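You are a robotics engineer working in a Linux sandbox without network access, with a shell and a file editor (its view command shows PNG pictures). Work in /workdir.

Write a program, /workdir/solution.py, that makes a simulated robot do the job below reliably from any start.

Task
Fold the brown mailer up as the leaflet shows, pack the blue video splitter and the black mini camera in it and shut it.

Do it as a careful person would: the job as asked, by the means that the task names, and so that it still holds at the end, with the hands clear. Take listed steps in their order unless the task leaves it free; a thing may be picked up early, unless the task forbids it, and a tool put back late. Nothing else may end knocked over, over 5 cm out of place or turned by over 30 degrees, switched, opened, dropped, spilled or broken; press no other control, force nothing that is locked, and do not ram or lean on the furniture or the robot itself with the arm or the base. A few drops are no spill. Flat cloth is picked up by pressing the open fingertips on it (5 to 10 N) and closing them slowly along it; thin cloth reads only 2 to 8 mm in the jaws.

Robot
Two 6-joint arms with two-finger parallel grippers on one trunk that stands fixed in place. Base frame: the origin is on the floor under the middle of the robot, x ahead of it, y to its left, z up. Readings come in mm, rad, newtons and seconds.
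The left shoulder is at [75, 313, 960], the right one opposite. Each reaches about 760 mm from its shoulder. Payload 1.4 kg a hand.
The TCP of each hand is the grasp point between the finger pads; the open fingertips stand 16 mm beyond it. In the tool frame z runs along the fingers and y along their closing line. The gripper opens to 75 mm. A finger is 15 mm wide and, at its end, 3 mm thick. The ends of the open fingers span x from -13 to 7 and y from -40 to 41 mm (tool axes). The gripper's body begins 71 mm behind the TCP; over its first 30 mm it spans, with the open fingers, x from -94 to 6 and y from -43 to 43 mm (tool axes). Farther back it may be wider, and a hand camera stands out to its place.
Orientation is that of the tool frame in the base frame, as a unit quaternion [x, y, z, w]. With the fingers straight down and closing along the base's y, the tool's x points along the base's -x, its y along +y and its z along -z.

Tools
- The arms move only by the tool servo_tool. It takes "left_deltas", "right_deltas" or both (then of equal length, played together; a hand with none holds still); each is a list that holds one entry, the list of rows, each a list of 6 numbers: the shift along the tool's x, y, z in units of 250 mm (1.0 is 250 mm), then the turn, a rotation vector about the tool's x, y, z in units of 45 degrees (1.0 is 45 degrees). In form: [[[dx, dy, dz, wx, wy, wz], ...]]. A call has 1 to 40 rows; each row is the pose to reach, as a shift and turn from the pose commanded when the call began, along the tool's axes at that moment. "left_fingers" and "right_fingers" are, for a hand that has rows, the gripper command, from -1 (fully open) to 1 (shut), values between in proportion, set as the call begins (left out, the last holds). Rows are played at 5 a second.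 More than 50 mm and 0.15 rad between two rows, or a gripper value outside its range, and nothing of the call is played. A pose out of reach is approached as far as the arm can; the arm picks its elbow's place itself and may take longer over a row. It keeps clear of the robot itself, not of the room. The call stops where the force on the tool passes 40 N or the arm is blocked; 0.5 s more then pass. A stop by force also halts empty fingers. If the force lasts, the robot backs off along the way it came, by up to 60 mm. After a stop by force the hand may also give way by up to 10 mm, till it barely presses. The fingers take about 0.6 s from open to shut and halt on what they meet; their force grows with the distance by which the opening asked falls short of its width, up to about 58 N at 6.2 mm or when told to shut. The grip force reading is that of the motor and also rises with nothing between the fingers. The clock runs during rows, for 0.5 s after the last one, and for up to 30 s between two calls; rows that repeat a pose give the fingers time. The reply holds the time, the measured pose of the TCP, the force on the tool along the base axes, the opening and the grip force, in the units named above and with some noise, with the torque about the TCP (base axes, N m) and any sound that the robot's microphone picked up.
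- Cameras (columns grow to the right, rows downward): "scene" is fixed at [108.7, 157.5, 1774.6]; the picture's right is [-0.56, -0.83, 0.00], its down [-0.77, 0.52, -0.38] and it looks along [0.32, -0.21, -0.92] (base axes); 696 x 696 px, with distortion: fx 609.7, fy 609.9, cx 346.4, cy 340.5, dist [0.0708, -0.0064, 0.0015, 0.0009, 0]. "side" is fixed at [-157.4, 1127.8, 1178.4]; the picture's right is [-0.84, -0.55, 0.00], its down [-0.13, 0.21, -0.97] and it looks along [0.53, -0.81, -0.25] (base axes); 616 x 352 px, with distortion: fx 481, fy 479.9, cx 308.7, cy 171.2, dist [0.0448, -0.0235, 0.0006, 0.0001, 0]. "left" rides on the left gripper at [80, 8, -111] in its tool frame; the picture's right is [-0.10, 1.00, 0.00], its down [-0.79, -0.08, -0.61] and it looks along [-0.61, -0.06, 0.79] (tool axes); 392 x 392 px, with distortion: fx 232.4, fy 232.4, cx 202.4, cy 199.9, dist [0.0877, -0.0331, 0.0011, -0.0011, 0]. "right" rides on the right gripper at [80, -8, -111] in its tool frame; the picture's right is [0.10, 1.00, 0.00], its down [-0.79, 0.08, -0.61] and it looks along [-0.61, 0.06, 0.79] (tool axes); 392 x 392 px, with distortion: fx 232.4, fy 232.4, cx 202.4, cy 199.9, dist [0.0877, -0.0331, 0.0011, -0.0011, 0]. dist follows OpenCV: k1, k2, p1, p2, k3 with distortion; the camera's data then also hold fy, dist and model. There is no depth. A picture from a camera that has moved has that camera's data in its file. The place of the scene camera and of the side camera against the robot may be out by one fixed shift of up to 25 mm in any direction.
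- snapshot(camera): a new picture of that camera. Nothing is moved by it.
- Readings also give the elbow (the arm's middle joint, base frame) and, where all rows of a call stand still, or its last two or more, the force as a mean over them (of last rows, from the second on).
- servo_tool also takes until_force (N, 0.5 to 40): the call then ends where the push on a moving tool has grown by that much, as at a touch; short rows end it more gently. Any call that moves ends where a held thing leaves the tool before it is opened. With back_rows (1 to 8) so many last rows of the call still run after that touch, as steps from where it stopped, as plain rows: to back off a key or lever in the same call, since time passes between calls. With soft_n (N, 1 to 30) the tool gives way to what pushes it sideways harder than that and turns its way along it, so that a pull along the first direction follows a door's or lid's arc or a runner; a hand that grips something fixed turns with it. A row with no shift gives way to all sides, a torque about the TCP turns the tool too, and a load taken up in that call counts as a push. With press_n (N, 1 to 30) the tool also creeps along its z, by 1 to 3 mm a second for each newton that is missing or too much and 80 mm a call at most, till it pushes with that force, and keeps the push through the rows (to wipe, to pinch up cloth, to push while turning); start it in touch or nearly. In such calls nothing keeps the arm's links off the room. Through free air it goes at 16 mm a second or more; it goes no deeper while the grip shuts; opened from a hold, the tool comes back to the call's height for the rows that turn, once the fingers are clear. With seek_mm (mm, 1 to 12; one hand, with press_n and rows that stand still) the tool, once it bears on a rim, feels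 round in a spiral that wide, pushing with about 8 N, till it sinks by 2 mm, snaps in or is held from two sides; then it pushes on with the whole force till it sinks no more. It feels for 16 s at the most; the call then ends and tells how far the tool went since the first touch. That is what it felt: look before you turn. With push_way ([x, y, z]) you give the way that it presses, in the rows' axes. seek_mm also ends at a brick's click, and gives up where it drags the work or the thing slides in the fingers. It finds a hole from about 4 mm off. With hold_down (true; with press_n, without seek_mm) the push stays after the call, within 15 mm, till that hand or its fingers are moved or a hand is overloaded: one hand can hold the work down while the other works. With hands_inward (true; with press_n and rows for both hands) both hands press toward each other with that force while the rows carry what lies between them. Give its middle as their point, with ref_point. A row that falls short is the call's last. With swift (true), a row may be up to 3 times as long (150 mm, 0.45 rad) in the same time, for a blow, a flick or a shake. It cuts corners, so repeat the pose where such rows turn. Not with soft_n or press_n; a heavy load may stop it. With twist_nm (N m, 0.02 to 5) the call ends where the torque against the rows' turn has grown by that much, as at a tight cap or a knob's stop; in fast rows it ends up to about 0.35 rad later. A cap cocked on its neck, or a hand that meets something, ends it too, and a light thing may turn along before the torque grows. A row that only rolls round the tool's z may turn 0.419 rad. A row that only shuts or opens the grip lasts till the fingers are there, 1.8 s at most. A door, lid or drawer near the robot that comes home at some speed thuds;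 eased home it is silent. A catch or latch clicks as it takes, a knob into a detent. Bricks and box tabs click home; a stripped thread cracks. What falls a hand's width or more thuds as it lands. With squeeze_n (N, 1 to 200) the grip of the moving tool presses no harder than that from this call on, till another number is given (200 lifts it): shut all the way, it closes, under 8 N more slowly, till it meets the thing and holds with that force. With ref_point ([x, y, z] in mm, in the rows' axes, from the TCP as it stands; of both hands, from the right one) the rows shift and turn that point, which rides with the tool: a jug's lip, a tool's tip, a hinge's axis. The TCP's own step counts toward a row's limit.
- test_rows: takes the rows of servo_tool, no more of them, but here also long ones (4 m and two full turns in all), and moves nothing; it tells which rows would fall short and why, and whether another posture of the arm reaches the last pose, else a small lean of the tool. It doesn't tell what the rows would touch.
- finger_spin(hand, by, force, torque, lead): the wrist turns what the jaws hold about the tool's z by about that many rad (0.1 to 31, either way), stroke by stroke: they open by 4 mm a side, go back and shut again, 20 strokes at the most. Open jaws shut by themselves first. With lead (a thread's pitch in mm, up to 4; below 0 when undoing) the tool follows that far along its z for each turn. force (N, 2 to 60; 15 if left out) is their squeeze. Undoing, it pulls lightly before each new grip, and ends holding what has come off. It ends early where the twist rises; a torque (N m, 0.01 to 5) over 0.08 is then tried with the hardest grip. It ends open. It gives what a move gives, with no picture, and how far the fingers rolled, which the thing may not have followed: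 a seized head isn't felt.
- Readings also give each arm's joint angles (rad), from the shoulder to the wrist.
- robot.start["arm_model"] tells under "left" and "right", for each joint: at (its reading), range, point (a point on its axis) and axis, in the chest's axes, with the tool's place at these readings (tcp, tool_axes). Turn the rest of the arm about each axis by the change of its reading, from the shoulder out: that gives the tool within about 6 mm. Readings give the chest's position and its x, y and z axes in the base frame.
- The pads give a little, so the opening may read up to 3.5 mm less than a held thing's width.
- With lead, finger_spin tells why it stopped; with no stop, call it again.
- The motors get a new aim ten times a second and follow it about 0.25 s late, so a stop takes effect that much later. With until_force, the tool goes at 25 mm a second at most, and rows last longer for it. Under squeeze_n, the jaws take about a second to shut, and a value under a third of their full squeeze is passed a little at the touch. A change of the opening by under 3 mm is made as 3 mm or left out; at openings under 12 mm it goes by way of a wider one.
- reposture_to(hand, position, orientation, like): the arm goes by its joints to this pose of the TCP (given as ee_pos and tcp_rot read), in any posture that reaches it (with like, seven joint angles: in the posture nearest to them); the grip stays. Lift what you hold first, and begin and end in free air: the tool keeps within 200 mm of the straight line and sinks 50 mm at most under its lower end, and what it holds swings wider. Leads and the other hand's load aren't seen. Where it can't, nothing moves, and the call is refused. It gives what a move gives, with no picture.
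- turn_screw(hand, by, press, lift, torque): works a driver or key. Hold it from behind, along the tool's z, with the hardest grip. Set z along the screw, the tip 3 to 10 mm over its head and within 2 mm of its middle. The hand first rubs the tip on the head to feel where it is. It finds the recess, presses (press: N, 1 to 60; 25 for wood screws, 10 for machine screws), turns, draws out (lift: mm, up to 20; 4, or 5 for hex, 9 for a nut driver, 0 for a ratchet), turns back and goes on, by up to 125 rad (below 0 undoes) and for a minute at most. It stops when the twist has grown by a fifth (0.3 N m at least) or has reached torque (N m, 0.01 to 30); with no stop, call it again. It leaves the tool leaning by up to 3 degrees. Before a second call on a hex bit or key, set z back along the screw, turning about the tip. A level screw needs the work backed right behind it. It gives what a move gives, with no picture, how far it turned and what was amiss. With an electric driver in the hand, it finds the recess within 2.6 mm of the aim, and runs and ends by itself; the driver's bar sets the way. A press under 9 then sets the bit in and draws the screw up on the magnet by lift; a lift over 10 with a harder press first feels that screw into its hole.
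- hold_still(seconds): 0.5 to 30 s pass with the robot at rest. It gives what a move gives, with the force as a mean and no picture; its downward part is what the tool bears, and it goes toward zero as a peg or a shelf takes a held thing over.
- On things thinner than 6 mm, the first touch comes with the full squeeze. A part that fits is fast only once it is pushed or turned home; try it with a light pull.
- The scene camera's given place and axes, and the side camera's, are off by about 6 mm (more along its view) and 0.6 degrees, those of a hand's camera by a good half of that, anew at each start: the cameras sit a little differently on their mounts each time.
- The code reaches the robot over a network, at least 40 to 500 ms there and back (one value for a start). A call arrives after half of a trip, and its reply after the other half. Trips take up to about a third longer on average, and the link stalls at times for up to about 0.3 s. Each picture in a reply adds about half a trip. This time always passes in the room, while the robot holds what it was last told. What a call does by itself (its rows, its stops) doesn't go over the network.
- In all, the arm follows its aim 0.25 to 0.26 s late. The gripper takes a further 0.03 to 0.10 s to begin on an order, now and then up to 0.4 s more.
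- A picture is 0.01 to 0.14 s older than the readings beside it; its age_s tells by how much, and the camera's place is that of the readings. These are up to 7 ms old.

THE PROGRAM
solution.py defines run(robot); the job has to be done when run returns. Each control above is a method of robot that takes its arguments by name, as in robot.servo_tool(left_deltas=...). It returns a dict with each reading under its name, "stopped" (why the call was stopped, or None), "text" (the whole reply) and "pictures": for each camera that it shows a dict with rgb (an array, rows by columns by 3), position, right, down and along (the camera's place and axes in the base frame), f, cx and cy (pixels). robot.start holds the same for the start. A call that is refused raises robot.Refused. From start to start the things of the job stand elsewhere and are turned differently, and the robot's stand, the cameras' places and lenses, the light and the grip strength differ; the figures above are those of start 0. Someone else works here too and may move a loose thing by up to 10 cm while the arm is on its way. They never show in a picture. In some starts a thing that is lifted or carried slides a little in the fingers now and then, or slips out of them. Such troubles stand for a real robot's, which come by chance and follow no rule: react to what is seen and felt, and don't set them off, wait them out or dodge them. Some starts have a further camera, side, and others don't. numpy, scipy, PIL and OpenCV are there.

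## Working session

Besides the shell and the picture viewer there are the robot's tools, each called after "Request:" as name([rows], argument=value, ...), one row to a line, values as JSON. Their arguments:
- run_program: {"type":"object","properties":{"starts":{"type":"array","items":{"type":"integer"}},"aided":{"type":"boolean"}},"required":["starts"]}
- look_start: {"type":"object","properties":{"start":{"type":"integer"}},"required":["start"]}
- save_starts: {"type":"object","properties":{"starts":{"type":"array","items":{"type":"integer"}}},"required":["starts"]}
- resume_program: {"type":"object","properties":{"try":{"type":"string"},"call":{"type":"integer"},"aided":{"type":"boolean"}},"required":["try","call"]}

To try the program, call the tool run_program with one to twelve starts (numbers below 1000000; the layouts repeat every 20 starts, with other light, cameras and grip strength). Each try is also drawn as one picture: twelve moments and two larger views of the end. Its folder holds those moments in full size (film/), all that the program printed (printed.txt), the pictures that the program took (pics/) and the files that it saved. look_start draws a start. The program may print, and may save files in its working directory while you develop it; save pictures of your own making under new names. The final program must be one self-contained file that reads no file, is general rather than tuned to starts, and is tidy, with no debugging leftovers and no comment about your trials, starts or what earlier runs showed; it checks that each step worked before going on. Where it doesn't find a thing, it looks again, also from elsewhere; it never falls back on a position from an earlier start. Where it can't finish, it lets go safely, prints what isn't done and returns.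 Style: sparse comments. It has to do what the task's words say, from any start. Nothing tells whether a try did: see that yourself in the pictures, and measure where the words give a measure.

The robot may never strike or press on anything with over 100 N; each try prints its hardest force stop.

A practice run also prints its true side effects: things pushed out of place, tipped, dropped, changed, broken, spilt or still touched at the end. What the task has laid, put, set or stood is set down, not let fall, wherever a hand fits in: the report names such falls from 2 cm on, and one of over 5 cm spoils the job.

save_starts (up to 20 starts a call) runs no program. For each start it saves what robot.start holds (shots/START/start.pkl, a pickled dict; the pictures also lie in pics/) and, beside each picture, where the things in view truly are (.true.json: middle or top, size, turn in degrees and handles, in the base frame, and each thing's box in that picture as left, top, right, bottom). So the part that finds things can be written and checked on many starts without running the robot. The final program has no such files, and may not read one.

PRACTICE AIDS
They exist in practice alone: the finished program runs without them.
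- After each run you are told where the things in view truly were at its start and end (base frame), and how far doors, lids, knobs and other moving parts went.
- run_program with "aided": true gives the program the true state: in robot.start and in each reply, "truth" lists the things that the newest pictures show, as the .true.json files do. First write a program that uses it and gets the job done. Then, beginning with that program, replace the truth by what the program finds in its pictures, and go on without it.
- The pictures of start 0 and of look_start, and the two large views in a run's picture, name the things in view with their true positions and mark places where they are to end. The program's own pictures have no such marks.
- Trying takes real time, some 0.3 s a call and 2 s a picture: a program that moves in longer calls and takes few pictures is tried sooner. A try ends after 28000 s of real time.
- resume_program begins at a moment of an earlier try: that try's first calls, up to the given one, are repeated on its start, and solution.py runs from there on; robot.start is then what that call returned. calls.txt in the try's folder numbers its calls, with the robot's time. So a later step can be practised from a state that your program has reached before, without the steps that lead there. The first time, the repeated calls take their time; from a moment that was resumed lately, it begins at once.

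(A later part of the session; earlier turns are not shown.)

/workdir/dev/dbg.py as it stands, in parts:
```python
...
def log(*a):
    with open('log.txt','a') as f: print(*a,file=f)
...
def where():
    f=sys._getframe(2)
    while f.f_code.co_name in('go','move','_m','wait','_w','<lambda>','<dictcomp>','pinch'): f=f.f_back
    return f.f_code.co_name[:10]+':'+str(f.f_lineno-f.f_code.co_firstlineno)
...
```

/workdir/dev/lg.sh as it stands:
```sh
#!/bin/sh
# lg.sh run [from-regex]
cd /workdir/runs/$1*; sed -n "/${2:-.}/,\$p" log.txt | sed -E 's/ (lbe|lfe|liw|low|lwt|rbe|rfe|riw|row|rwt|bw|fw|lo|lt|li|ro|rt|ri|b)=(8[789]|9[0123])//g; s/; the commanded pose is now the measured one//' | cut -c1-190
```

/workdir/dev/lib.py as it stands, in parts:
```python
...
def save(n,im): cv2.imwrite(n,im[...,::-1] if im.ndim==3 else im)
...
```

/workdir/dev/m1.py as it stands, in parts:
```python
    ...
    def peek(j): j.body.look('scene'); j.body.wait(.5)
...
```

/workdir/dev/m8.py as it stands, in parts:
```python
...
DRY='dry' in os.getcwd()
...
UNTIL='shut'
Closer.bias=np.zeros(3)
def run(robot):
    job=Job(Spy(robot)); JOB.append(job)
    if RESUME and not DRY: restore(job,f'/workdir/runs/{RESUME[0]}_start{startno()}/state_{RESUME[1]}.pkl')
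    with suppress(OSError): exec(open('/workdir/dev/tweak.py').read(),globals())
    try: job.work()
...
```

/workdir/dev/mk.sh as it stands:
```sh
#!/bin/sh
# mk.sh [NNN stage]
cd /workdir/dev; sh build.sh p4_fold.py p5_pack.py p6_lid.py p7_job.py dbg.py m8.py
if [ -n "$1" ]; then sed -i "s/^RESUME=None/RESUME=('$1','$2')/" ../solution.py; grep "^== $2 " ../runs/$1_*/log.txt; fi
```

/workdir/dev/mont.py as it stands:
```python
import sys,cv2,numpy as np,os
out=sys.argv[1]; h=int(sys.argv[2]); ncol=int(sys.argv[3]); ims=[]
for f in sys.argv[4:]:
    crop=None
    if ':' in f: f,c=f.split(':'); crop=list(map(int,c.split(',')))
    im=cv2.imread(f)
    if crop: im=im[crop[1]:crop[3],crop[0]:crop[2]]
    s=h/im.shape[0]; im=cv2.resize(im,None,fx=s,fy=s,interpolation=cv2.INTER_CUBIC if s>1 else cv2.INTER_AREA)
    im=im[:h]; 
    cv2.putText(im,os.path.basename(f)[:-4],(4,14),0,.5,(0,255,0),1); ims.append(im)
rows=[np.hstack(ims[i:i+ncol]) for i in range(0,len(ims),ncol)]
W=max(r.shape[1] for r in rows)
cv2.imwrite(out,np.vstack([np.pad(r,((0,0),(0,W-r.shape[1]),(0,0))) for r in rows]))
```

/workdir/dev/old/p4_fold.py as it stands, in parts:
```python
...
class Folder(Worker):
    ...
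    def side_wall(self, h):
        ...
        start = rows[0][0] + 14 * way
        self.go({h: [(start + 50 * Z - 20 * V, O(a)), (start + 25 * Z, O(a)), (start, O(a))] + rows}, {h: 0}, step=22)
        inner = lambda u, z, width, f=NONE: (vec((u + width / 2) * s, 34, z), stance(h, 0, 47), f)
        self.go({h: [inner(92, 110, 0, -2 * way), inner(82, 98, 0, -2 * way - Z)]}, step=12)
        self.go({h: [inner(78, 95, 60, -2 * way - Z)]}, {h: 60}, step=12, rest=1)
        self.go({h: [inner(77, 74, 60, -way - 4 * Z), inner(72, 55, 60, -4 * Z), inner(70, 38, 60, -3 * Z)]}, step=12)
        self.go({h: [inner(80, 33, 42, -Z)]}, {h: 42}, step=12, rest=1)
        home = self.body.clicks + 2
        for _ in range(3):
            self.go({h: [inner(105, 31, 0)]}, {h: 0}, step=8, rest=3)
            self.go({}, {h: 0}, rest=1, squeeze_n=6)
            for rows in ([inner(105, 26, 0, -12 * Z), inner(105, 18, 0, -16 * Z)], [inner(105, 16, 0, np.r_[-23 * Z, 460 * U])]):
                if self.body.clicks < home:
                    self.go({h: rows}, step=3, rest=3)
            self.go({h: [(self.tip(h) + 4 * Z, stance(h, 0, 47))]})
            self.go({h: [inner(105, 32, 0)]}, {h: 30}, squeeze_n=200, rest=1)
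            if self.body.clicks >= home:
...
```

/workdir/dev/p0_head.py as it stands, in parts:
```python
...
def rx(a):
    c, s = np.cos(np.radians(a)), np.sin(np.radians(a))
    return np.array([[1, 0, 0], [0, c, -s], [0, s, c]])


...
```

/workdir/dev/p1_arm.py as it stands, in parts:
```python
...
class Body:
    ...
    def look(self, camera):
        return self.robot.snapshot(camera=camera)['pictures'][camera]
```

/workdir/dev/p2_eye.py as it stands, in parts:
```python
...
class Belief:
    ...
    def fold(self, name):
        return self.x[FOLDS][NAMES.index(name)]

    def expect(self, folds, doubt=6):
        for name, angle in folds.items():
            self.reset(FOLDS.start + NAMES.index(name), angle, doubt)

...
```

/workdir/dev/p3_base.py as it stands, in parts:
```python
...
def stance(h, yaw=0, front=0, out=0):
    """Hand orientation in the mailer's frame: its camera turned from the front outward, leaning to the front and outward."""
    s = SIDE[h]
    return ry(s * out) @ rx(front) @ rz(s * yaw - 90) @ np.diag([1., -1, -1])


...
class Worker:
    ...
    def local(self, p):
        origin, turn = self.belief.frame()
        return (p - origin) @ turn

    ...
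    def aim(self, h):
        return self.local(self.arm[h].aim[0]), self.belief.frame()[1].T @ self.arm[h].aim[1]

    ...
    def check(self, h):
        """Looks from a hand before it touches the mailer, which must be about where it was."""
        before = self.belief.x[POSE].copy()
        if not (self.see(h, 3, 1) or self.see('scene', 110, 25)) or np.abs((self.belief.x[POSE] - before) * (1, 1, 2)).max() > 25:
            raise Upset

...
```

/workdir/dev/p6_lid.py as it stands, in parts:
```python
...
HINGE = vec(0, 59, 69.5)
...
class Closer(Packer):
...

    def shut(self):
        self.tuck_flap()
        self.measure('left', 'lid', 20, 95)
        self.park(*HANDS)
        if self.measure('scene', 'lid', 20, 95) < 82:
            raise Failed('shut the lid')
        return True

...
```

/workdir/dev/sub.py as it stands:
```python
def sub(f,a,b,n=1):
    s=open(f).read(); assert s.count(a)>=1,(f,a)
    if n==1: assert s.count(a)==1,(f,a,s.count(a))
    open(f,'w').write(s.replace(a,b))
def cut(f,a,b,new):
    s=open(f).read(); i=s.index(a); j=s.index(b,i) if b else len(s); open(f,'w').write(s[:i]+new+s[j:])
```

```bash
cd /workdir/dev; cat > sim2d.py <<'E'
import numpy as np
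R=np.radians; D=np.degrees
def d(a): return np.stack([-np.sin(a),np.cos(a)],-1)      # along
def nf(a): return np.stack([-np.cos(a),-np.sin(a)],-1)    # inward normal
def cr(a,b): return a[...,0]*b[...,1]-a[...,1]*b[...,0]
def dot(a,b): return (a*b).sum(-1)
H=np.array([59,69.5]); L=114.3; FL=61.7
class Sim:
    def __init__(s,N=200,seed=0,lid=(34,46),mu=(.5,.8),mt=(.3,.5),pin=0,noise=1):
        g=s.g=np.random.default_rng(seed); s.N=N; u=lambda a:g.uniform(*a,N)
        s.x=np.zeros(N); s.l=R(u(lid)); s.f=R(u((47,55))); s.f0=s.f.copy(); s.fr=u((80,130)); s.l0=s.l-R(s.fr/7*.75)
        s.mu=u(mu); s.mt=u(mt); s.W=u((1.8,2.6))+pin; s.err=g.normal(0,2.2,(N,2))*noise; s.fb=g.normal(0,1,(N,2))*(.35,.8)*noise
        s.eth=R(g.normal(0,2,N))*noise; s.stick=np.zeros((4,N)); s.res=np.full(N,np.nan); s.p=None; s.fmax=s.f.copy(); s.Fn=np.zeros((4,N))
    def start(s,p,th,w): s.cmd=(p,th+0*s.x,w+0*s.x,np.zeros((s.N,2))); s.p=p+s.err; s.th=R(th)+s.eth
    def tip(s): return s.p-s.err
    def go(s,p,th,w,F,n=250,rest=250):
        c0=s.cmd; c1=(p,th+0*s.x,w+0*s.x,F+np.zeros((s.N,2))); s.cmd=c1; dt=.06; K=4.
        for i in range(n+rest):
            k=min((i+1)/n,1); P,TH,W,FF=(a+(b-a)*k for a,b in zip(c0,c1))
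            h=H+np.stack([s.x,0*s.x],-1); E=h+L*d(s.l); a=s.l+s.f; T=E+FL*d(a); ax=nf(s.th); up=d(s.th)
            A=s.p-ax*W[:,None]/2; B=s.p+ax*W[:,None]/2
            # point, normal of the force on the box, depth, valid, on flap
            tA=dot(A-h,d(s.l)); rB=dot(B-E,d(a)); pA=dot(A-h,nf(s.l))+1.5; pB=dot(B-E,nf(a))+1.5; pE=1.5-dot(E-A,ax); pT=dot(T-B,ax)+1
            cs=[(A,nf(s.l),pA,(tA<L+1)&(pA<6),0),(B,nf(a),pB,(rB>-1)&(rB<FL)&(pB<6),1),(E,ax,pE,(dot(E-A,up)>0)&(pE<6),0),(T,-ax,pT,(dot(T-B,up)>0)&(pT<5),1)]
            Fb=np.zeros((s.N,2)); tl=np.zeros(s.N); tf=np.zeros(s.N); mh=np.zeros(s.N); keep=[]
            for j,(c,nn,pen,ok,fl) in enumerate(cs):
                Nn=K*np.maximum(pen,0)*ok; tt=np.stack([-nn[:,1],nn[:,0]],-1); s.stick[j]=np.clip(s.stick[j],-s.mu*Nn,s.mu*Nn); s.Fn[j]=Nn
                f=nn*Nn[:,None]+tt*s.stick[j][:,None]; Fb+=f; tl+=cr(c-h,f); tf+=fl*cr(c-E,f); mh-=cr(c-s.p,f); keep.append((c,tt,fl,j))
            s.fmax=np.maximum(s.fmax,s.f)
            Tf=tf-np.clip(3.6*D(s.f-s.f0),-220,220+.8*np.maximum(D(s.f)-113,0))
            Tl=tl-np.clip(7*D(s.l-s.l0),-230,230)-np.interp(D(s.l),(18,24,34),(130,130,0))
            dead=lambda v,m:np.sign(v)*np.maximum(np.abs(v)-m,0)
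            dl=dead(Tl,s.fr+np.interp(D(s.l),(24,34),(120,0)))/110**2*dt; df=Tf/55**2*dt*.7
            dx=dead(Fb[:,0],s.mt*np.maximum(s.W-Fb[:,1],0))*dt*.7
            f=FF+ax*s.fb[:,:1]+up*s.fb[:,1:]-Fb; lat=dot(f,ax)-mh*.0036/7*0+0; axi=dot(f,up)
            want=P+s.err+ax*(7*lat-.026*mh)[:,None]+up*(2.6*axi)[:,None]; wth=R(TH)+s.eth-.026*lat+.00012*mh
            e=want-s.p; dp=(ax*(dot(e,ax)/7)[:,None]+up*(dot(e,up)/2.6)[:,None])*dt; dth=(wth-s.th)*.006
            dw=(c1[2]-c0[2])/n*(i<n)
            perp=lambda v:np.stack([-v[:,1],v[:,0]],-1)
            for c,tt,fl,j in keep:
                vh=dp+perp(c-s.p)*dth[:,None]+ax*(dw/2*(1 if j%2 else -1))[:,None]; vb=perp(c-h)*dl[:,None]+fl*perp(c-E)*df[:,None]; vb[:,0]+=dx
                s.stick[j]+=K*.7*dot(vh-vb,tt)
            s.p=s.p+dp; s.th=s.th+dth; s.l=s.l+dl; s.f=s.f+df; s.x=s.x+dx
            new=np.isnan(s.res)&(T[:,1]<71); s.res[new]=(T[:,0]-s.x+56)[new]
    def show(s,tag):
        q=lambda v:'%5.0f%5.0f%5.0f'%tuple(np.percentile(v,(3,50,97))); print('%-8s'%tag,'x',q(s.x),' lid',q(D(s.l)),' flap',q(D(s.f)),' A %.1f B %.1f E %.2f T %.2f'%(*np.median(s.Fn[:2],1),*(s.Fn[2:]>0).mean(1)))
    def done(s): print('in: %.2f'%(s.res>0).mean(),'margin',np.round(np.nanpercentile(s.res,(1,5,50,95)),1),'not reached %.2f'%np.isnan(s.res).mean(),'fmax',np.round(np.percentile(D(s.fmax),(50,95,99))))
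def cage(lid,height,tilt,gap=0,ahead=0,down=0,w=52,x=0,vert=0):
    l=R(lid); th=lid-tilt; A=H+d(l)*np.reshape(height,(-1,1))-nf(l)*np.reshape(1.5+gap,(-1,1))+np.stack([x+0*l,0*l],-1)
    return A+nf(R(th))*np.reshape(w,(-1,1))/2,th,w,nf(l)*np.reshape(ahead,(-1,1))-d(l)*np.reshape(down,(-1,1))-(0,vert)
def felt(s,x=0):
    A=s.tip()-nf(s.th-s.eth)*s.cmd[2][:,None]/2-H; return D(np.arctan2(x-A[:,0],A[:,1]))
def old(s):
    lid=D(s.l)+s.g.normal(0,1.5,s.N); s.start(*cage(lid,150,17,8)[:3])
    for row in ((lid,135,20,8),(lid,112,22,7,0,2.5),(lid,90,26,2,0,3.5),(lid+2,68,32,0,1,4.5)): s.go(*cage(*row)); s.show(str(row[1]))
    close(s)
def close(s,w=52,a=68,tilt=33,x=0,down=3.5,push=2.5):
    push=push+0*s.x
    for _ in range(5):
        goal=np.minimum(felt(s,x)+9,69); s.go(*cage(goal,a,tilt,0,push,down,w,x)); push=np.clip(push+(goal-felt(s,x)-2)/6,1,7)
    s.show('closed'); s.done()
if __name__=='__main__':
    old(Sim()); old(Sim(pin=10)); old(Sim(lid=(19,20)))
E
time python3 sim2d.py
```

```text
135      x     0    0    1  lid    34   41   46  flap    48   52   55  A 0.0 B 0.0 E 0.00 T 0.01
112      x     0    2    8  lid    34   41   46  flap    62   69   75  A 0.0 B 1.5 E 0.00 T 0.01
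90       x     0    5   15  lid    35   42   48  flap    77   85   92  A 1.8 B 2.9 E 0.01 T 0.01
68       x     0    9   25  lid    38   46   56  flap    80   95  107  A 4.4 B 3.9 E 0.00 T 0.01
closed   x     3   16   28  lid    66   72   76  flap    77   93  106  A 2.4 B 3.5 E 0.01 T 0.01
in: 0.09 margin [-27.6 -25.9 -10.6   1.3] not reached 0.01 fmax [ 96. 107. 110.]
135      x     0    0    1  lid    34   41   46  flap    48   52   55  A 0.0 B 0.0 E 0.00 T 0.01
112      x    -0    0    2  lid    34   41   46  flap    62   69   76  A 0.0 B 1.6 E 0.00 T 0.01
90       x    -0    0    2  lid    35   41   47  flap    81   88   94  A 1.6 B 3.2 E 0.01 T 0.01
68       x    -0    0    2  lid    37   44   51  flap    94  103  111  A 4.6 B 4.5 E 0.01 T 0.01
closed   x    -0    0    2  lid    66   69   73  flap    94  104  112  A 4.2 B 4.3 E 0.01 T 0.01
in: 0.39 margin [-14.7 -10.2  -1.4   5.9] not reached 0.01 fmax [105. 112. 114.]
135      x     0    0    1  lid    19   20   20  flap    48   52   55  A 0.0 B 0.0 E 0.00 T 0.01
112      x    -1    0    1  lid    19   20   20  flap    61   69   76  A 0.0 B 1.7 E 0.00 T 0.01
90       x    -1    0    1  lid    19   20   20  flap    82   89   95  A 1.7 B 3.3 E 0.01 T 0.01
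68       x    -1    0    1  lid    19   20   22  flap    99  108  114  A 1.9 B 4.7 E 0.01 T 0.01
closed   x    -1    0    9  lid    38   51   63  flap    92  107  114  A 5.7 B 4.3 E 0.01 T 0.01
in: 0.16 margin [-9.3 -4.5  3.9  7.5] not reached 0.81 fmax [109. 115. 119.]
real	0m8.125s
user	0m8.067s
sys	0m0.013s
```

```bash
cd /workdir/dev; sed -i 's/mt=(.3,.5)/mt=(.25,.38)/; s/u((1.8,2.6))+pin/u((1.6,2.4))+pin/; s/Tf=tf-np.clip(3.6\*D(s.f-s.f0)/Tf=tf-np.clip(s.kf*D(s.f-s.f0)/; s/s.mu=u(mu);/s.kf=u((2.8,4.2)); s.mu=u(mu);/' sim2d.py
cat > opt2d.py <<'E'
import sys,numpy as np
from sim2d import *
np.set_printoptions(precision=1,suppress=True,linewidth=200)
# rows: dlid,height,tilt,gap,ahead,down,w
M=np.array([[0,130,25,8,0,0,60],[0,100,30,5,.5,1.5,66],[2,80,38,0,1,2,66],[4,72,34,0,1,2.5,56],[6,68,32,0,1.5,2.5,48],[0,68,32,0,2,3,48]],float)
S=np.array([[0,0,8,4,0,0,8],[3,8,8,3,.8,1,8],[3,8,8,2,1,1.2,8],[3,6,8,2,1,1.2,8],[3,6,6,2,1,1.2,6],[0,5,6,0,1,1.2,0]],float)
def play(P,n,seed,show=False,**k):
    m=len(P); s=Sim(n,seed,**k)
    for a,v in list(s.__dict__.items()):
        if isinstance(v,np.ndarray): s.__dict__[a]=np.tile(v,(m,1)) if v.shape==(n,2) else np.tile(v,(1,m)) if v.ndim==2 else np.tile(v,m)
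    lid=D(s.l)+np.tile(s.g.normal(0,1.5,n),m); s.N=n*m; Q=np.repeat(P,n,0)
    def row(i):
        dl,h,t,g,a,dn,w=Q[:,i].T; return lid+dl,h,np.minimum(t,lid+dl+8),g,a,dn,np.clip(w,30,75)
    r=row(0); s.start(*cage(r[0],r[1]+22,r[2],r[3],0,0,r[6])[:3])
    for i in range(5):
        s.go(*cage(*row(i)),n=180,rest=120)
        if show: s.show(str(i))
    _,a,t,_,push,dn,_=Q[:,5].T; w=row(4)[6]
    for _ in range(4):
        goal=np.minimum(felt(s)+9,69); s.go(*cage(goal,a,t,0,push,dn,w),n=180,rest=120); push=np.clip(push+(goal-felt(s)-2)/6,0,7)
    if show: s.show('closed'); s.done()
    res=np.where(np.isnan(s.res),-6,s.res)
    c=np.log1p(np.exp((5-res)/2))*2+np.maximum(D(s.fmax)-124,0)*.7+np.maximum(np.abs(s.x)-5,0)*.2+4*(s.Fn[3]>0)
    return np.minimum(c,25).reshape(m,n).mean(1)
if __name__=='__main__':
    k=eval(sys.argv[1]); g=np.random.default_rng(1)
    for it in range(int(sys.argv[2])):
        P=M+S*g.normal(size=(60,)+M.shape); P[0]=M; c=play(P,30,it,**k); e=P[np.argsort(c)[:12]]
        S=.85*S+.15*np.sqrt(((e-M)**2).mean(0)); M=e.mean(0)
        if it%8==0: print(it,'%.2f %.2f'%(c[0],c.min()),flush=True)
    print(M); print(S); play(M[None],400,999,True,**k); np.save(sys.argv[3],M)
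E
(python3 opt2d.py "dict()" 50 /tmp/m0.npy > /tmp/o0.txt 2>&1 &  python3 opt2d.py "dict(pin=10)" 50 /tmp/m1.npy > /tmp/o1.txt 2>&1; wait); cat /tmp/o0.txt /tmp/o1.txt
```

```text
0 15.56 8.51
8 2.35 1.76
16 1.30 0.94
24 0.41 0.27
32 0.58 0.58
40 0.51 0.18
48 0.24 0.21
[[  0.  130.   38.4  13.3   0.    0.   51.4]
 [  2.3  95.9  41.1   8.9   1.4   1.5  63. ]
 [ -1.   64.4  62.4   2.4   1.8   5.8  79.6]
 [  5.1  61.6  45.8  -0.8  -0.1   3.5  58. ]
 [ 16.3  70.9  35.   -2.9   2.9   3.8  43.7]
 [  0.   70.3  31.    0.    7.7   0.8  48. ]]
[[0.  0.  4.5 2.1 0.  0.  2.9]
 [1.5 4.  4.4 1.3 0.4 0.5 2.4]
 [1.6 1.8 3.5 1.3 0.5 0.5 3.5]
 [1.  1.8 3.4 1.  0.4 0.4 1.7]
 [1.5 2.9 2.6 1.5 0.5 0.7 0.8]
 [0.  1.9 2.5 0.  0.6 0.5 0. ]]
0        x     0    0    0  lid    34   39   45  flap    47   51   55  A 0.0 B 0.0 E 0.00 T 0.00
1        x     0    0    0  lid    35   41   47  flap    56   61   66  A 0.0 B 1.3 E 0.00 T 0.01
2        x     0    4    8  lid    39   43   48  flap    73   80   87  A 1.9 B 2.8 E 0.00 T 0.01
3        x     0    6   13  lid    39   44   51  flap    89   99  106  A 3.9 B 4.5 E 0.00 T 0.00
4        x     0    6   13  lid    46   52   60  flap   113  121  126  A 6.2 B 5.5 E 0.00 T 0.00
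closed   x    -5   -0    6  lid    70   73   77  flap   109  118  124  A 7.5 B 5.4 E 0.00 T 0.00
in: 0.99 margin [ 5.2  8.7 15.1 20.4] not reached 0.00 fmax [121. 125. 127.]
0 9.69 3.00
8 1.07 0.18
16 0.13 0.13
24 0.10 0.10
32 0.19 0.11
40 0.08 0.03
48 0.05 0.02
[[  0.  130.   24.5  16.    0.    0.   52.1]
 [  2.2 107.9  32.7   4.1   0.1   1.9  65. ]
 [ -2.5  63.5  48.8   1.3   0.9   5.2  67. ]
 [  5.6  59.7  37.4   6.6  -0.6   2.3  58.9]
 [  9.5  69.   22.7   5.4   4.9   4.2  43.7]
 [  0.   68.7  28.2   0.    5.6   3.   48. ]]
[[0.  0.  4.1 1.5 0.  0.  2.2]
 [1.5 5.3 3.6 2.2 0.6 0.5 3.2]
 [1.3 3.  3.2 1.5 0.4 0.6 2.5]
 [1.4 2.9 3.5 1.2 0.5 0.6 2. ]
 [1.7 3.2 3.6 1.4 0.7 1.  1. ]
 [0.  3.  2.4 0.  0.7 0.8 0. ]]
0        x     0    0    0  lid    34   39   45  flap    47   51   55  A 0.0 B 0.0 E 0.00 T 0.00
1        x     0    0    0  lid    37   42   48  flap    58   63   68  A 0.0 B 1.4 E 0.00 T 0.00
2        x     0    0    0  lid    38   43   49  flap    79   85   91  A 1.4 B 3.6 E 0.00 T 0.00
3        x     0    0    1  lid    38   43   50  flap    92   98  105  A 0.0 B 4.6 E 0.00 T 0.00
4        x     0    0    1  lid    44   51   58  flap   115  120  125  A 5.7 B 5.3 E 0.00 T 0.00
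closed   x     0    0    1  lid    68   72   76  flap   115  120  124  A 6.2 B 5.2 E 0.00 T 0.00
in: 1.00 margin [ 8.2 11.1 15.5 19.6] not reached 0.00 fmax [120. 124. 126.]
```

```bash
cd /workdir/dev; python3 - <<'E'
from sub import *
sub('sim2d.py',"P,TH,W,FF=(a+(b-a)*k for a,b in zip(c0,c1))","P,TH,W,FF=(a+(b-a)*k for a,b in zip(c0,c1)); W=c0[2]+(c1[2]-c0[2])*min((i+1)/60,1)")
sub('sim2d.py',"dw=(c1[2]-c0[2])/n*(i<n)","dw=(c1[2]-c0[2])/60*(i<60)")
cut('opt2d.py','M=np.array','def play','''M=np.array([[0,90,46,13,0,0,75],[0,64,46,2,1.8,5,75],[2,62,45,0,1,4,64],[6,64,42,0,1,3.5,54],[12,70,35,0,2.5,3.8,45],[0,70,31,0,5,2,45]],float)
S=np.array([[0,0,0,3,0,0,0],[0,4,0,2,.8,1,0],[3,3,3,0,.8,.8,0],[3,3,3,0,.8,.8,0],[3,3,3,0,.8,.8,2],[0,3,3,0,1,1,0]],float)
''')
sub('opt2d.py',"goal=np.minimum(felt(s)+9,69)","goal=np.minimum(felt(s)+9,66)")
sub('opt2d.py',"for _ in range(4):","for _ in range(3):")
sub('opt2d.py',"+4*(s.Fn[3]>0)","+4*(s.Fn[3]>0)+np.maximum(np.abs(D(s.l)-67)-3,0)*.2")
E
(python3 opt2d.py "dict(lid=(31,48),mu=(.4,.85))" 50 /tmp/m0.npy > /tmp/o0.txt 2>&1 &  python3 opt2d.py "dict()" 50 /tmp/m1.npy > /tmp/o1.txt 2>&1; wait); cat /tmp/o0.txt /tmp/o1.txt
```

```text
0 4.16 4.16
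8 3.33 2.65
16 2.66 2.64
24 2.10 1.79
32 2.99 2.78
40 0.98 0.76
48 1.98 1.58
[[ 0.  90.  46.  16.9  0.   0.  75. ]
 [ 0.  66.4 46.   3.7  1.7  2.4 75. ]
 [ 1.9 60.4 43.8  0.  -1.1  6.5 64. ]
 [ 6.7 59.9 46.1  0.   0.3  4.8 54. ]
 [24.2 66.3 38.8  0.   5.1  6.6 44.4]
 [ 0.  74.4 39.   0.   8.8  1.2 45. ]]
[[0.  0.  0.  0.9 0.  0.  0. ]
 [0.  1.8 0.  1.2 0.3 0.6 0. ]
 [0.8 1.1 1.1 0.  0.3 0.3 0. ]
 [0.9 1.1 1.2 0.  0.3 0.3 0. ]
 [1.5 1.5 2.1 0.  0.4 0.5 0.5]
 [0.  1.4 1.5 0.  0.4 0.3 0. ]]
0        x     0    0    0  lid    32   39   47  flap    48   53   59  A 0.0 B 0.2 E 0.00 T 0.02
1        x     0    0    2  lid    35   43   51  flap    64   71   79  A 0.0 B 2.4 E 0.00 T 0.02
2        x     6   13   20  lid    36   45   54  flap    82   91  100  A 0.8 B 4.6 E 0.00 T 0.00
3        x     7   16   26  lid    36   45   55  flap    92  104  114  A 4.4 B 4.8 E 0.00 T 0.00
4        x     7   16   26  lid    48   59   69  flap   106  119  127  A 7.2 B 5.3 E 0.00 T 0.00
closed   x    -9   -2   14  lid    64   68   79  flap    61  114  124  A 8.8 B 5.4 E 0.00 T 0.00
in: 0.96 margin [-5.2  2.5 14.4 21.2] not reached 0.01 fmax [120. 127. 128.]
0 1.75 1.75
8 1.69 1.54
16 1.54 1.23
24 0.60 0.57
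32 1.11 1.11
40 0.80 0.49
48 0.37 0.36
[[ 0.  90.  46.  15.4  0.   0.  75. ]
 [ 0.  56.5 46.   1.2  0.6  5.7 75. ]
 [ 4.7 61.3 48.   0.   1.7  5.1 64. ]
 [ 4.3 58.3 43.8  0.   1.6  4.9 54. ]
 [23.6 65.  42.6  0.   4.1  3.5 45.3]
 [ 0.  69.  40.   0.   7.6  0.7 45. ]]
[[0.  0.  0.  0.8 0.  0.  0. ]
 [0.  1.5 0.  1.  0.3 0.4 0. ]
 [0.9 1.1 1.1 0.  0.3 0.3 0. ]
 [0.9 1.4 1.1 0.  0.3 0.4 0. ]
 [1.4 1.2 2.2 0.  0.3 0.5 0.4]
 [0.  1.1 1.1 0.  0.6 0.3 0. ]]
0        x     0    0    0  lid    34   39   45  flap    49   53   58  A 0.0 B 0.2 E 0.00 T 0.02
1        x     2    7   12  lid    39   45   51  flap    74   81   88  A 2.8 B 3.7 E 0.00 T 0.01
2        x     2    9   16  lid    39   46   53  flap    83   93  101  A 3.7 B 3.6 E 0.00 T 0.00
3        x     2    9   18  lid    39   46   54  flap    95  106  114  A 5.2 B 5.1 E 0.00 T 0.00
4        x     2    9   18  lid    50   57   65  flap   109  119  125  A 7.3 B 5.5 E 0.00 T 0.00
closed   x    -6    0    8  lid    64   68   74  flap    77  117  123  A 9.3 B 5.6 E 0.00 T 0.00
in: 0.98 margin [ 0.9  5.8 14.6 20.5] not reached 0.01 fmax [120. 125. 127.]
```

```bash
cd /workdir/dev; python3 - <<'E'
from sub import *
cut('p6_lid.py','    def cage(','    def shut(','''    def cage(self, jaws, *rows):
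        """Moves the left hand with one fingertip behind the lid and the other on the flap, tilted back against the lid."""
        def pose(lid, height, tilt, gap=0, ahead=0, down=0):
            turn = rx(max(lid - tilt, -8))
            p = HINGE + rx(lid) @ (-15, 1.5 + gap, height) - turn @ V * jaws / 2 + self.bias
            return p, turn @ stance('left', 90, 0, 14), rx(lid) @ (0, -ahead, -down)
        self.go({'left': [pose(*row) for row in rows]}, {'left': jaws}, step=8, rest=1)

    def felt_lid(self):
        arm = self.arm['left']
        _, v, z = self.local(arm.tip + arm.width / 2 * arm.R[:, 1]) - HINGE
        return np.degrees(np.arctan2(-v, z))

    def tuck_flap(self):
        h, lid = 'left', self.belief.fold('lid')
        self.go({'right': [((230, -40, 150), stance('right', 30, 10, 10))], h: [((-90, -20, 215), stance(h, 60, 10, 15))]}, {h: 75})
        self.cage(75, (lid, 118, 46, 32))
        self.check(h)
        lid, push = self.belief.fold('lid'), 4
        self.cage(75, (lid, 90, 46, 15), (lid, 59, 46, 1, .8, 5.2))
        self.peek()
        self.cage(64, (lid + 4, 60, 47, 0, 1.5, 5))
        self.cage(54, (lid + 5, 60, 44, 0, 1.5, 4.8))
        self.peek()
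        self.cage(45, (lid + 10, 66, 37, 0, 2.5, 3.5))
        self.peek()
        for _ in range(8):
            lid = self.felt_lid()
            if lid > 62:
                break
            goal = min(lid + 9, 67)
            self.cage(45, (goal, 69, 35, 0, push, 2.5))
            push = np.clip(push + (goal - self.felt_lid() - 2) / 5, 1, 9)
        self.peek()
        self.cage(45, (69, 70, 46, 0, push + .5, 1.5))
        self.cage(54, (76, 69, 64, 0, 5.5))
        self.cage(54, (88, 70, 91, 0, 8))
        p, O = self.aim(h)
        self.go({h: [(p + (0, -4, 12), O), (p + (0, -4, 70), O)]}, step=20)
        self.belief.expect({'lid': 89, 'flap': 90, 'left wing': 89, 'right wing': 89}, 3)

''')
sub('m8.py',"Closer.bias=np.zeros(3)\n","Closer.bias=np.zeros(3)\ndef _pk2(s):\n    if not DRY: s.body.look('left'); log('  felt %.0f'%s.felt_lid())\nCloser.peek=_pk2\n")
E
sh mk.sh; python3 dry.py 0 1 4 9 13 2>&1 | grep -E "tuck|start|Err|line|cage|Stop" ; sh mk.sh 032 tuckw >/dev/null
```

```text
start 0 time 551 calls 251
start 1 time 521 calls 239
start 4 time 534 calls 246
start 9 time 523 calls 242
start 13 time 527 calls 242
```

Request:
resume_program(try="032_start219", call=248, aided=true)

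```text
start 219: the program ran to its end; ended at 494 s after 38 calls; force stops 0; side effects: none; picture: runs/039_start219/film.png
truly, at the start (base frame, mm): brown mailer middle [388.0, 49.0, 741.0], turned -106.0 degrees; blue video splitter middle [599.0, -200.0, 750.0], turned 143.0 degrees; brown mailer inside top [392.0, 48.0, 743.0], turned -106.0 degrees; black mini camera middle [556.0, 269.0, 751.0], turned 23.0 degrees; folded work shorts middle [408.0, 528.0, 764.0], turned -89.0 degrees; folded work shorts middle [402.0, 519.0, 748.0], turned -91.0 degrees; top tool cabinet drawer middle [551.0, -650.0, 872.0], slid to 0.0 (shut 0.0, open 375.0); brown mailer right inner wall middle [329.0, -159.0, 741.0], turned to 0.0 degrees (shut 90.0, open 0.0); second tool cabinet drawer middle [551.0, -650.0, 779.0], slid to 0.0 (shut 0.0, open 375.0); brown mailer right wall top middle [339.0, -124.0, 741.0], turned to 0.0 degrees (shut 90.0, open 0.0); brown mailer left front ear middle [336.0, 201.0, 741.0], turned to -0.0 degrees (shut 90.0, open 0.0); brown mailer left inner wall middle [447.0, 258.0, 741.0], turned to 0.0 degrees (shut 90.0, open 0.0); brown mailer right outer wall middle [349.0, -88.0, 741.0], turned to -0.0 degrees (shut 90.0, open 0.0); brown mailer left wall top middle [437.0, 222.0, 741.0], turned to 0.0 degrees (shut 90.0, open 0.0); brown mailer right back ear middle [440.0, -102.0, 741.0], turned to 0.0 degrees (shut 90.0, open 0.0); third tool cabinet drawer middle [551.0, -650.0, 685.0], slid to 0.0 (shut 0.0, open 375.0)
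truly, at the end (base frame, mm): brown mailer middle [393.0, 64.0, 741.0], turned -85.0 degrees; blue video splitter middle [411.0, 42.0, 753.0], turned -83.0 degrees; folded work shorts middle [408.0, 528.0, 764.0], turned -89.0 degrees; folded work shorts middle [402.0, 519.0, 748.0], turned -91.0 degrees; brown mailer left wall top middle [384.0, 168.0, 810.0], turned to 78.4 degrees (shut 90.0, open 0.0); top tool cabinet drawer middle [551.0, -650.0, 872.0], slid to 0.0 (shut 0.0, open 375.0); brown mailer left outer wall middle [383.0, 172.0, 776.0], turned to 89.7 degrees (shut 90.0, open 0.0); brown mailer left inner wall middle [384.0, 165.0, 777.0], turned to 100.9 degrees (shut 90.0, open 0.0); brown mailer left lid wing middle [385.0, 161.0, 782.0], turned to 89.1 degrees (shut 90.0, open 0.0); second tool cabinet drawer middle [551.0, -650.0, 779.0], slid to 0.0 (shut 0.0, open 375.0)
truly, parts that move: top tool cabinet drawer slides from 0 (shut) to 375 (open) mm: 0 at the start, 0 to 0 on the way, 0 at the end; brown mailer right inner wall turns from 90 (shut) to 0 (open) degrees: 0 at the start, 0 to 91 on the way, 91 at the end; second tool cabinet drawer slides from 0 (shut) to 375 (open) mm: 0 at the start, 0 to 0 on the way, 0 at the end; brown mailer right wall top turns from 90 (shut) to 0 (open) degrees: 0 at the start, 0 to 88.5 on the way, 88.4 at the end; brown mailer left front ear turns from 90 (shut) to 0 (open) degrees: -0 at the start, -0 to 89.5 on the way, 89.5 at the end; brown mailer left inner wall turns from 90 (shut) to 0 (open) degrees: 0 at the start, 0 to 100.9 on the way, 100.9 at the end; brown mailer right outer wall turns from 90 (shut) to 0 (open) degrees: -0 at the start, -0 to 89.6 on the way, 89.6 at the end; brown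 mailer left wall top turns from 90 (shut) to 0 (open) degrees: 0 at the start, 0 to 78.4 on the way, 78.4 at the end
The mailer is packed and shut.
```

```bash
cd /workdir/dev; sh lg.sh 039_start219 'wings:14' | sed 's/ liw=101//; s/ lwt=78//'
```

```text
tuck_wings:14 #257 457s L -97,-29,83 e-0,1,-0 F-0,1,3 w68/1 | R 99,-30,81 e2,1,-3 F0,-1,2 w68/1 l=61 llw=88 rlw=88 tf=52 @381,63,-84
tuck_wings:15 #258 459s L -130,-15,198 e1,-1,2 F-1,-0,-1 w68/0 | R 131,-17,196 e-0,-2,0 F2,-4,-3 w68/0 l=40 llw=88 rlw=88 tf=52 @380,63,-84
  see scene OK 346 348 pose 376.2,54.7,-84.7 moved -26.0,-1.6,0.8 f=92 l=40 f=51 lw=87 lt=84 li=94 rw=87
  see left OK 103 137 pose 382.3,52.5,-84.5 moved 6.2,-2.2,0.2 f=92 l=40 f=51 lw=85 lo=94 lt=84 li=94 rw=87
  see left OK 111 144 pose 383.2,53.0,-84.6 moved 0.8,0.5,-0.1 f=91 l=39 f=51 lw=86 lo=96 lt=84 li=94 rw=87
  MEASURE left lid 39 true 40 lead 21.2
  see right OK 137 172 pose 381.9,55.8,-85.7 moved -1.2,2.8,-1.2 f=91 l=38 f=52 lw=86 lo=96 lt=84 li=94 rw=88 ro=96
  see right OK 136 169 pose 381.9,55.6,-85.7 moved -0.1,-0.2,0.0 f=91 l=38 f=52 lw=86 lo=96 lt=84 li=94 rw=89 ro=97
  MEASURE right lid 38 true 40 lead 19.8
== shut call 261 wall 42
tuck_flap:2 #262 463s L -90,-19,213 e0,1,-2 F-3,-3,-2 w75/0 | R 231,-42,146 e1,-2,-4 F-1,-0,0 w68/0 l=40 llw=88 rlw=88 tf=52 @380,63,-84
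cage:6 #263 466s L -16,-26,186 e-1,-1,-1 F-1,-0,-1 w75/0 l=40 llw=88 rlw=88 tf=52 @380,63,-84
  see left OK 167 183 pose 379.9,54.5,-85.4 moved -2.0,-1.1,0.3 f=91 l=38 f=52 lw=86 lo=96 lt=84 li=94 rw=89 ro=97
cage:6 #265 469s L -16,-7,115 e-1,5,-8 F-0,-2,2 w75/0 l=47 llw=88 rlw=88 tf=86 @391,63,-85
  felt 36
cage:6 #267 470s L -14,-6,113 e1,6,-4 F1,3,3 w64/1 l=50 llw=88 rlw=88 tf=94 @393,63,-85
cage:6 #268 471s L -13,-4,112 e2,4,-3 F-1,-0,2 w52/3 l=51 llw=88 rlw=88 tf=107 @394,63,-85
  felt 41
   TEXT ['stopped in row 2 (left hand): the held thing left the tool']
cage:6 #271 474s L -12,-10,109 e3,1,-2 F1,1,2 w45/3 l=56 llw=88 rlw=88 tf=105 @396,62,-85
cage:6 #271 474s L -12,-10,109 e3,1,-2 F1,1,2 w45/3 l=56 llw=88 rlw=88 tf=105 @396,62,-85
  felt 47
cage:6 #273 476s L -13,-18,104 e2,0,3 F-0,-0,3 w45/1 l=59 llw=88 rlw=88 tf=105 @396,62,-85
cage:6 #274 477s L -13,-19,96 e2,2,3 F1,3,3 w45/2 l=63 llw=89 rlw=89 tf=105 @396,62,-85
cage:6 #275 478s L -13,-21,89 e2,2,2 F-0,2,5 w45/2 l=68 llw=89 rlw=89 tf=104 @396,62,-85
  felt 63
cage:6 #277 480s L -15,-27,82 e-0,-0,-5 F0,-0,3 w45/1 l=75 llw=89 rlw=89 tf=101 @395,63,-85
cage:6 #278 481s L -17,-34,76 e-2,-1,-6 F-1,-1,3 w54/0 l=82 llw=89 rlw=89 tf=97 @393,64,-85
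cage:6 #279 482s L -18,-36,70 e-3,2,-5 F-0,-2,5 w54/0 l=91 llw=89 rlw=89 tf=88 @393,64,-85
tuck_flap:25 #280 484s L -17,-41,145 e-2,0,1 F0,-0,-1 w54/0 l=91 llw=89 rlw=89 tf=88 @393,64,-85
  see left OK 106 107 pose 389.3,56.8,-85.2 moved 9.4,2.2,0.2 f=91 l=87 f=90 lw=89 lo=96 lt=84 li=94 rw=89 ro=97
  see left OK 102 104 pose 389.3,56.9,-85.2 moved -0.0,0.2,0.1 f=92 l=88 f=90 lw=89 lo=96 lt=84 li=94 rw=89 ro=97
  MEASURE left lid 88 true 91 lead 33.7
route:11 #282 488s L -150,-122,259 e4,5,-1 F-1,2,-0 w75/0 l=91 llw=89 rlw=89 tf=88 @393,64,-85
park:6 #283 490s L -428,-154,243 e-1,-1,-2 F2,-2,-0 w75/0 l=91 llw=89 rlw=89 tf=88 @393,64,-85
route:11 #284 492s R 246,-162,262 e1,-1,2 F-1,1,1 w75/0 l=91 llw=89 rlw=89 tf=88 @393,64,-85
park:6 #285 494s R 512,-232,245 e3,1,-0 F-2,-0,-2 w75/0 llw=89 @393,64,-85
  see scene OK 323 326 pose 391.2,55.7,-84.9 moved 1.9,-1.2,0.3 f=89 l=89 f=89 lw=89 lo=95 lt=84 li=94 rw=89 ro=96
  see scene OK 327 333 pose 391.7,55.8,-84.9 moved 0.5,0.1,-0.0 f=88 l=88 f=89 lw=89 lo=95 lt=84 li=94 rw=89 ro=95
  MEASURE scene lid 88 true nan lead 56.6
== end call 286 wall 98
```

```bash
cd /workdir/dev; ls ../runs/039_start219/pics | tail -14; python3 mont.py /tmp/a.png 560 3 ../runs/039_start219/fit264_left.png $(ls ../runs/039_start219/pics/*left.png | tail -6 | head -4) ../runs/039_start219/fit281_left.png
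```

```text
307_left.json
307_left.png
309_left.json
309_left.png
312_left.json
312_left.png
315_left.json
315_left.png
319_left.json
319_left.png
325_left.json
325_left.png
330_scene.json
330_scene.png
```

View /tmp/a.png

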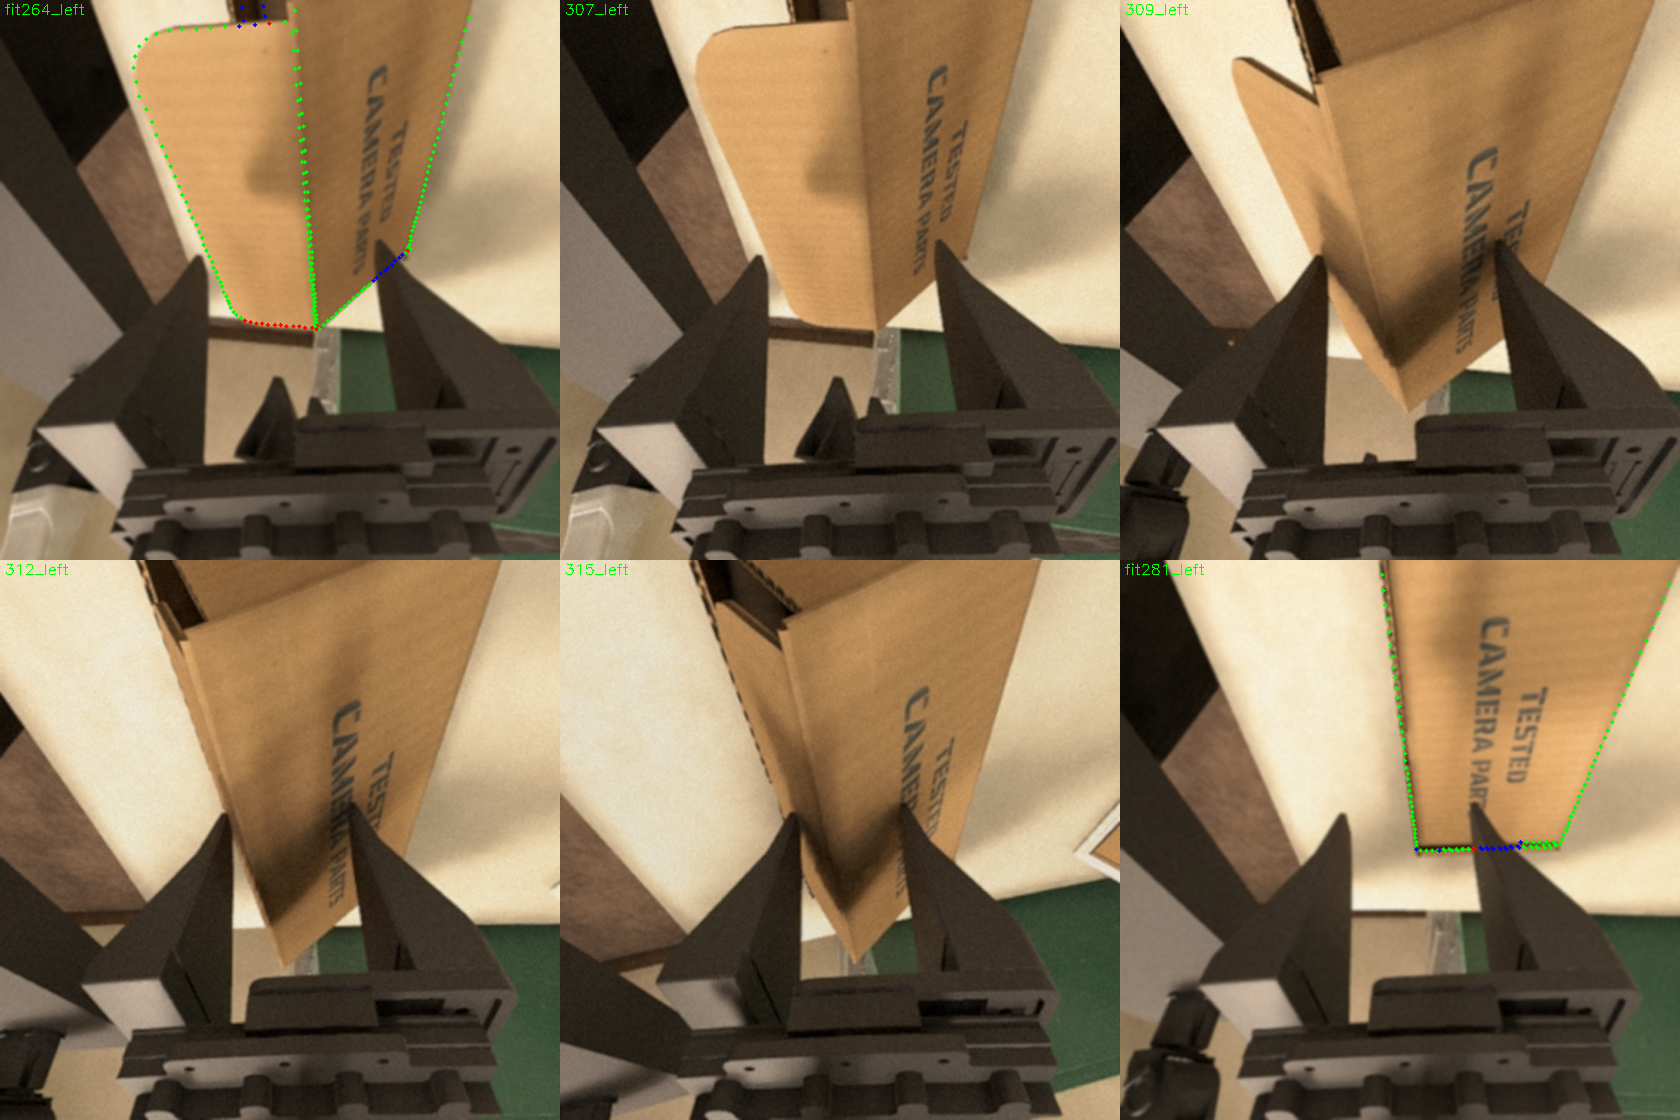

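```bash
cd /workdir/dev; cat > /tmp/c.py <<'E'
import sys; sys.path.insert(0,'/workdir/dev')
from sim2d import *
for mu in (.25,.4,.55,.7):
  for halt in (0,1):
    print('mu',mu,'halt',halt); s=Sim(60,lid=(40,40.1),mu=(mu,mu+.01),noise=.4); lid=38+0*s.x
    s.start(*cage(lid,118,46,32,0,0,75)[:3])
    for r in ((lid,90,46,15,0,0,75),(lid,59,46,1,.8,5.2,75),(lid+4,60,47,0,1.5,5,64),(lid+5,60,44,0,1.5,4.8,53),None,(lid+10,66,37,0,2.5,3.5,45)):
        if r is None:
            if halt: s.go(s.tip(),D(s.th-s.eth),45,np.zeros(2),n=60,rest=200); s.show('halt')
            continue
        s.go(*cage(*r),n=180,rest=150)
        if r[1]<90 and (not halt or r[-1]==45): s.show(str(r[-1]))
E
python3 /tmp/c.py
```

```text
mu 0.25 halt 0
75       x     3    5    7  lid    44   46   48  flap    74   79   83  A 0.0 B 3.7 E 0.00 T 0.00
64       x     3    8   14  lid    46   48   51  flap    81   89   97  A 1.4 B 3.7 E 0.00 T 0.00
53       x     4   10   19  lid    47   50   55  flap    84   95  106  A 2.4 B 4.7 E 0.00 T 0.00
45       x     4   11   20  lid    50   56   61  flap    79   95  114  A 2.2 B 4.4 E 0.00 T 0.00
mu 0.25 halt 1
halt     x     4   11   19  lid    47   50   55  flap    74   85  100  A 2.2 B 2.9 E 0.00 T 0.00
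45       x     4   11   20  lid    54   58   62  flap    73   85  102  A 1.3 B 4.4 E 0.00 T 0.00
mu 0.4 halt 0
75       x     3    5    8  lid    44   45   47  flap    76   79   83  A 0.0 B 3.6 E 0.00 T 0.00
64       x     3    7   13  lid    45   47   49  flap    83   90   97  A 2.0 B 3.7 E 0.00 T 0.00
53       x     4    9   17  lid    45   48   53  flap    89  100  109  A 3.2 B 5.0 E 0.00 T 0.00
45       x     4    9   17  lid    49   52   58  flap    88  109  118  A 3.6 B 5.0 E 0.00 T 0.00
mu 0.4 halt 1
halt     x     4    9   17  lid    45   48   53  flap    79   93  108  A 3.3 B 3.8 E 0.00 T 0.00
45       x     4    9   18  lid    52   56   61  flap    78   93  110  A 2.4 B 4.9 E 0.00 T 0.00
mu 0.55 halt 0
75       x     3    5    8  lid    44   45   47  flap    76   79   83  A 0.0 B 3.6 E 0.00 T 0.00
64       x     4    7   13  lid    45   46   48  flap    85   91   97  A 2.3 B 3.6 E 0.00 T 0.00
53       x     4    8   15  lid    45   46   50  flap    96  106  113  A 4.0 B 5.3 E 0.00 T 0.00
45       x     4    8   15  lid    48   50   53  flap   107  116  121  A 4.2 B 5.4 E 0.00 T 0.00
mu 0.55 halt 1
halt     x     4    8   15  lid    44   46   50  flap    91  108  121  A 5.3 B 5.3 E 0.00 T 0.00
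45       x     4    8   15  lid    49   52   57  flap    91  108  120  A 3.6 B 5.5 E 0.00 T 0.00
mu 0.7 halt 0
75       x     3    5    8  lid    44   45   47  flap    76   79   83  A 0.0 B 3.6 E 0.00 T 0.00
64       x     4    7   12  lid    44   46   47  flap    88   93   98  A 2.5 B 3.8 E 0.00 T 0.00
53       x     4    8   13  lid    44   45   47  flap   103  108  114  A 4.8 B 5.5 E 0.00 T 0.00
45       x     4    8   13  lid    48   49   52  flap   115  119  123  A 4.2 B 5.4 E 0.00 T 0.00
mu 0.7 halt 1
halt     x     4    8   13  lid    42   44   46  flap   114  119  124  A 6.3 B 6.0 E 0.00 T 0.00
45       x     4    8   13  lid    48   49   52  flap   114  119  123  A 4.2 B 5.4 E 0.00 T 0.00
```

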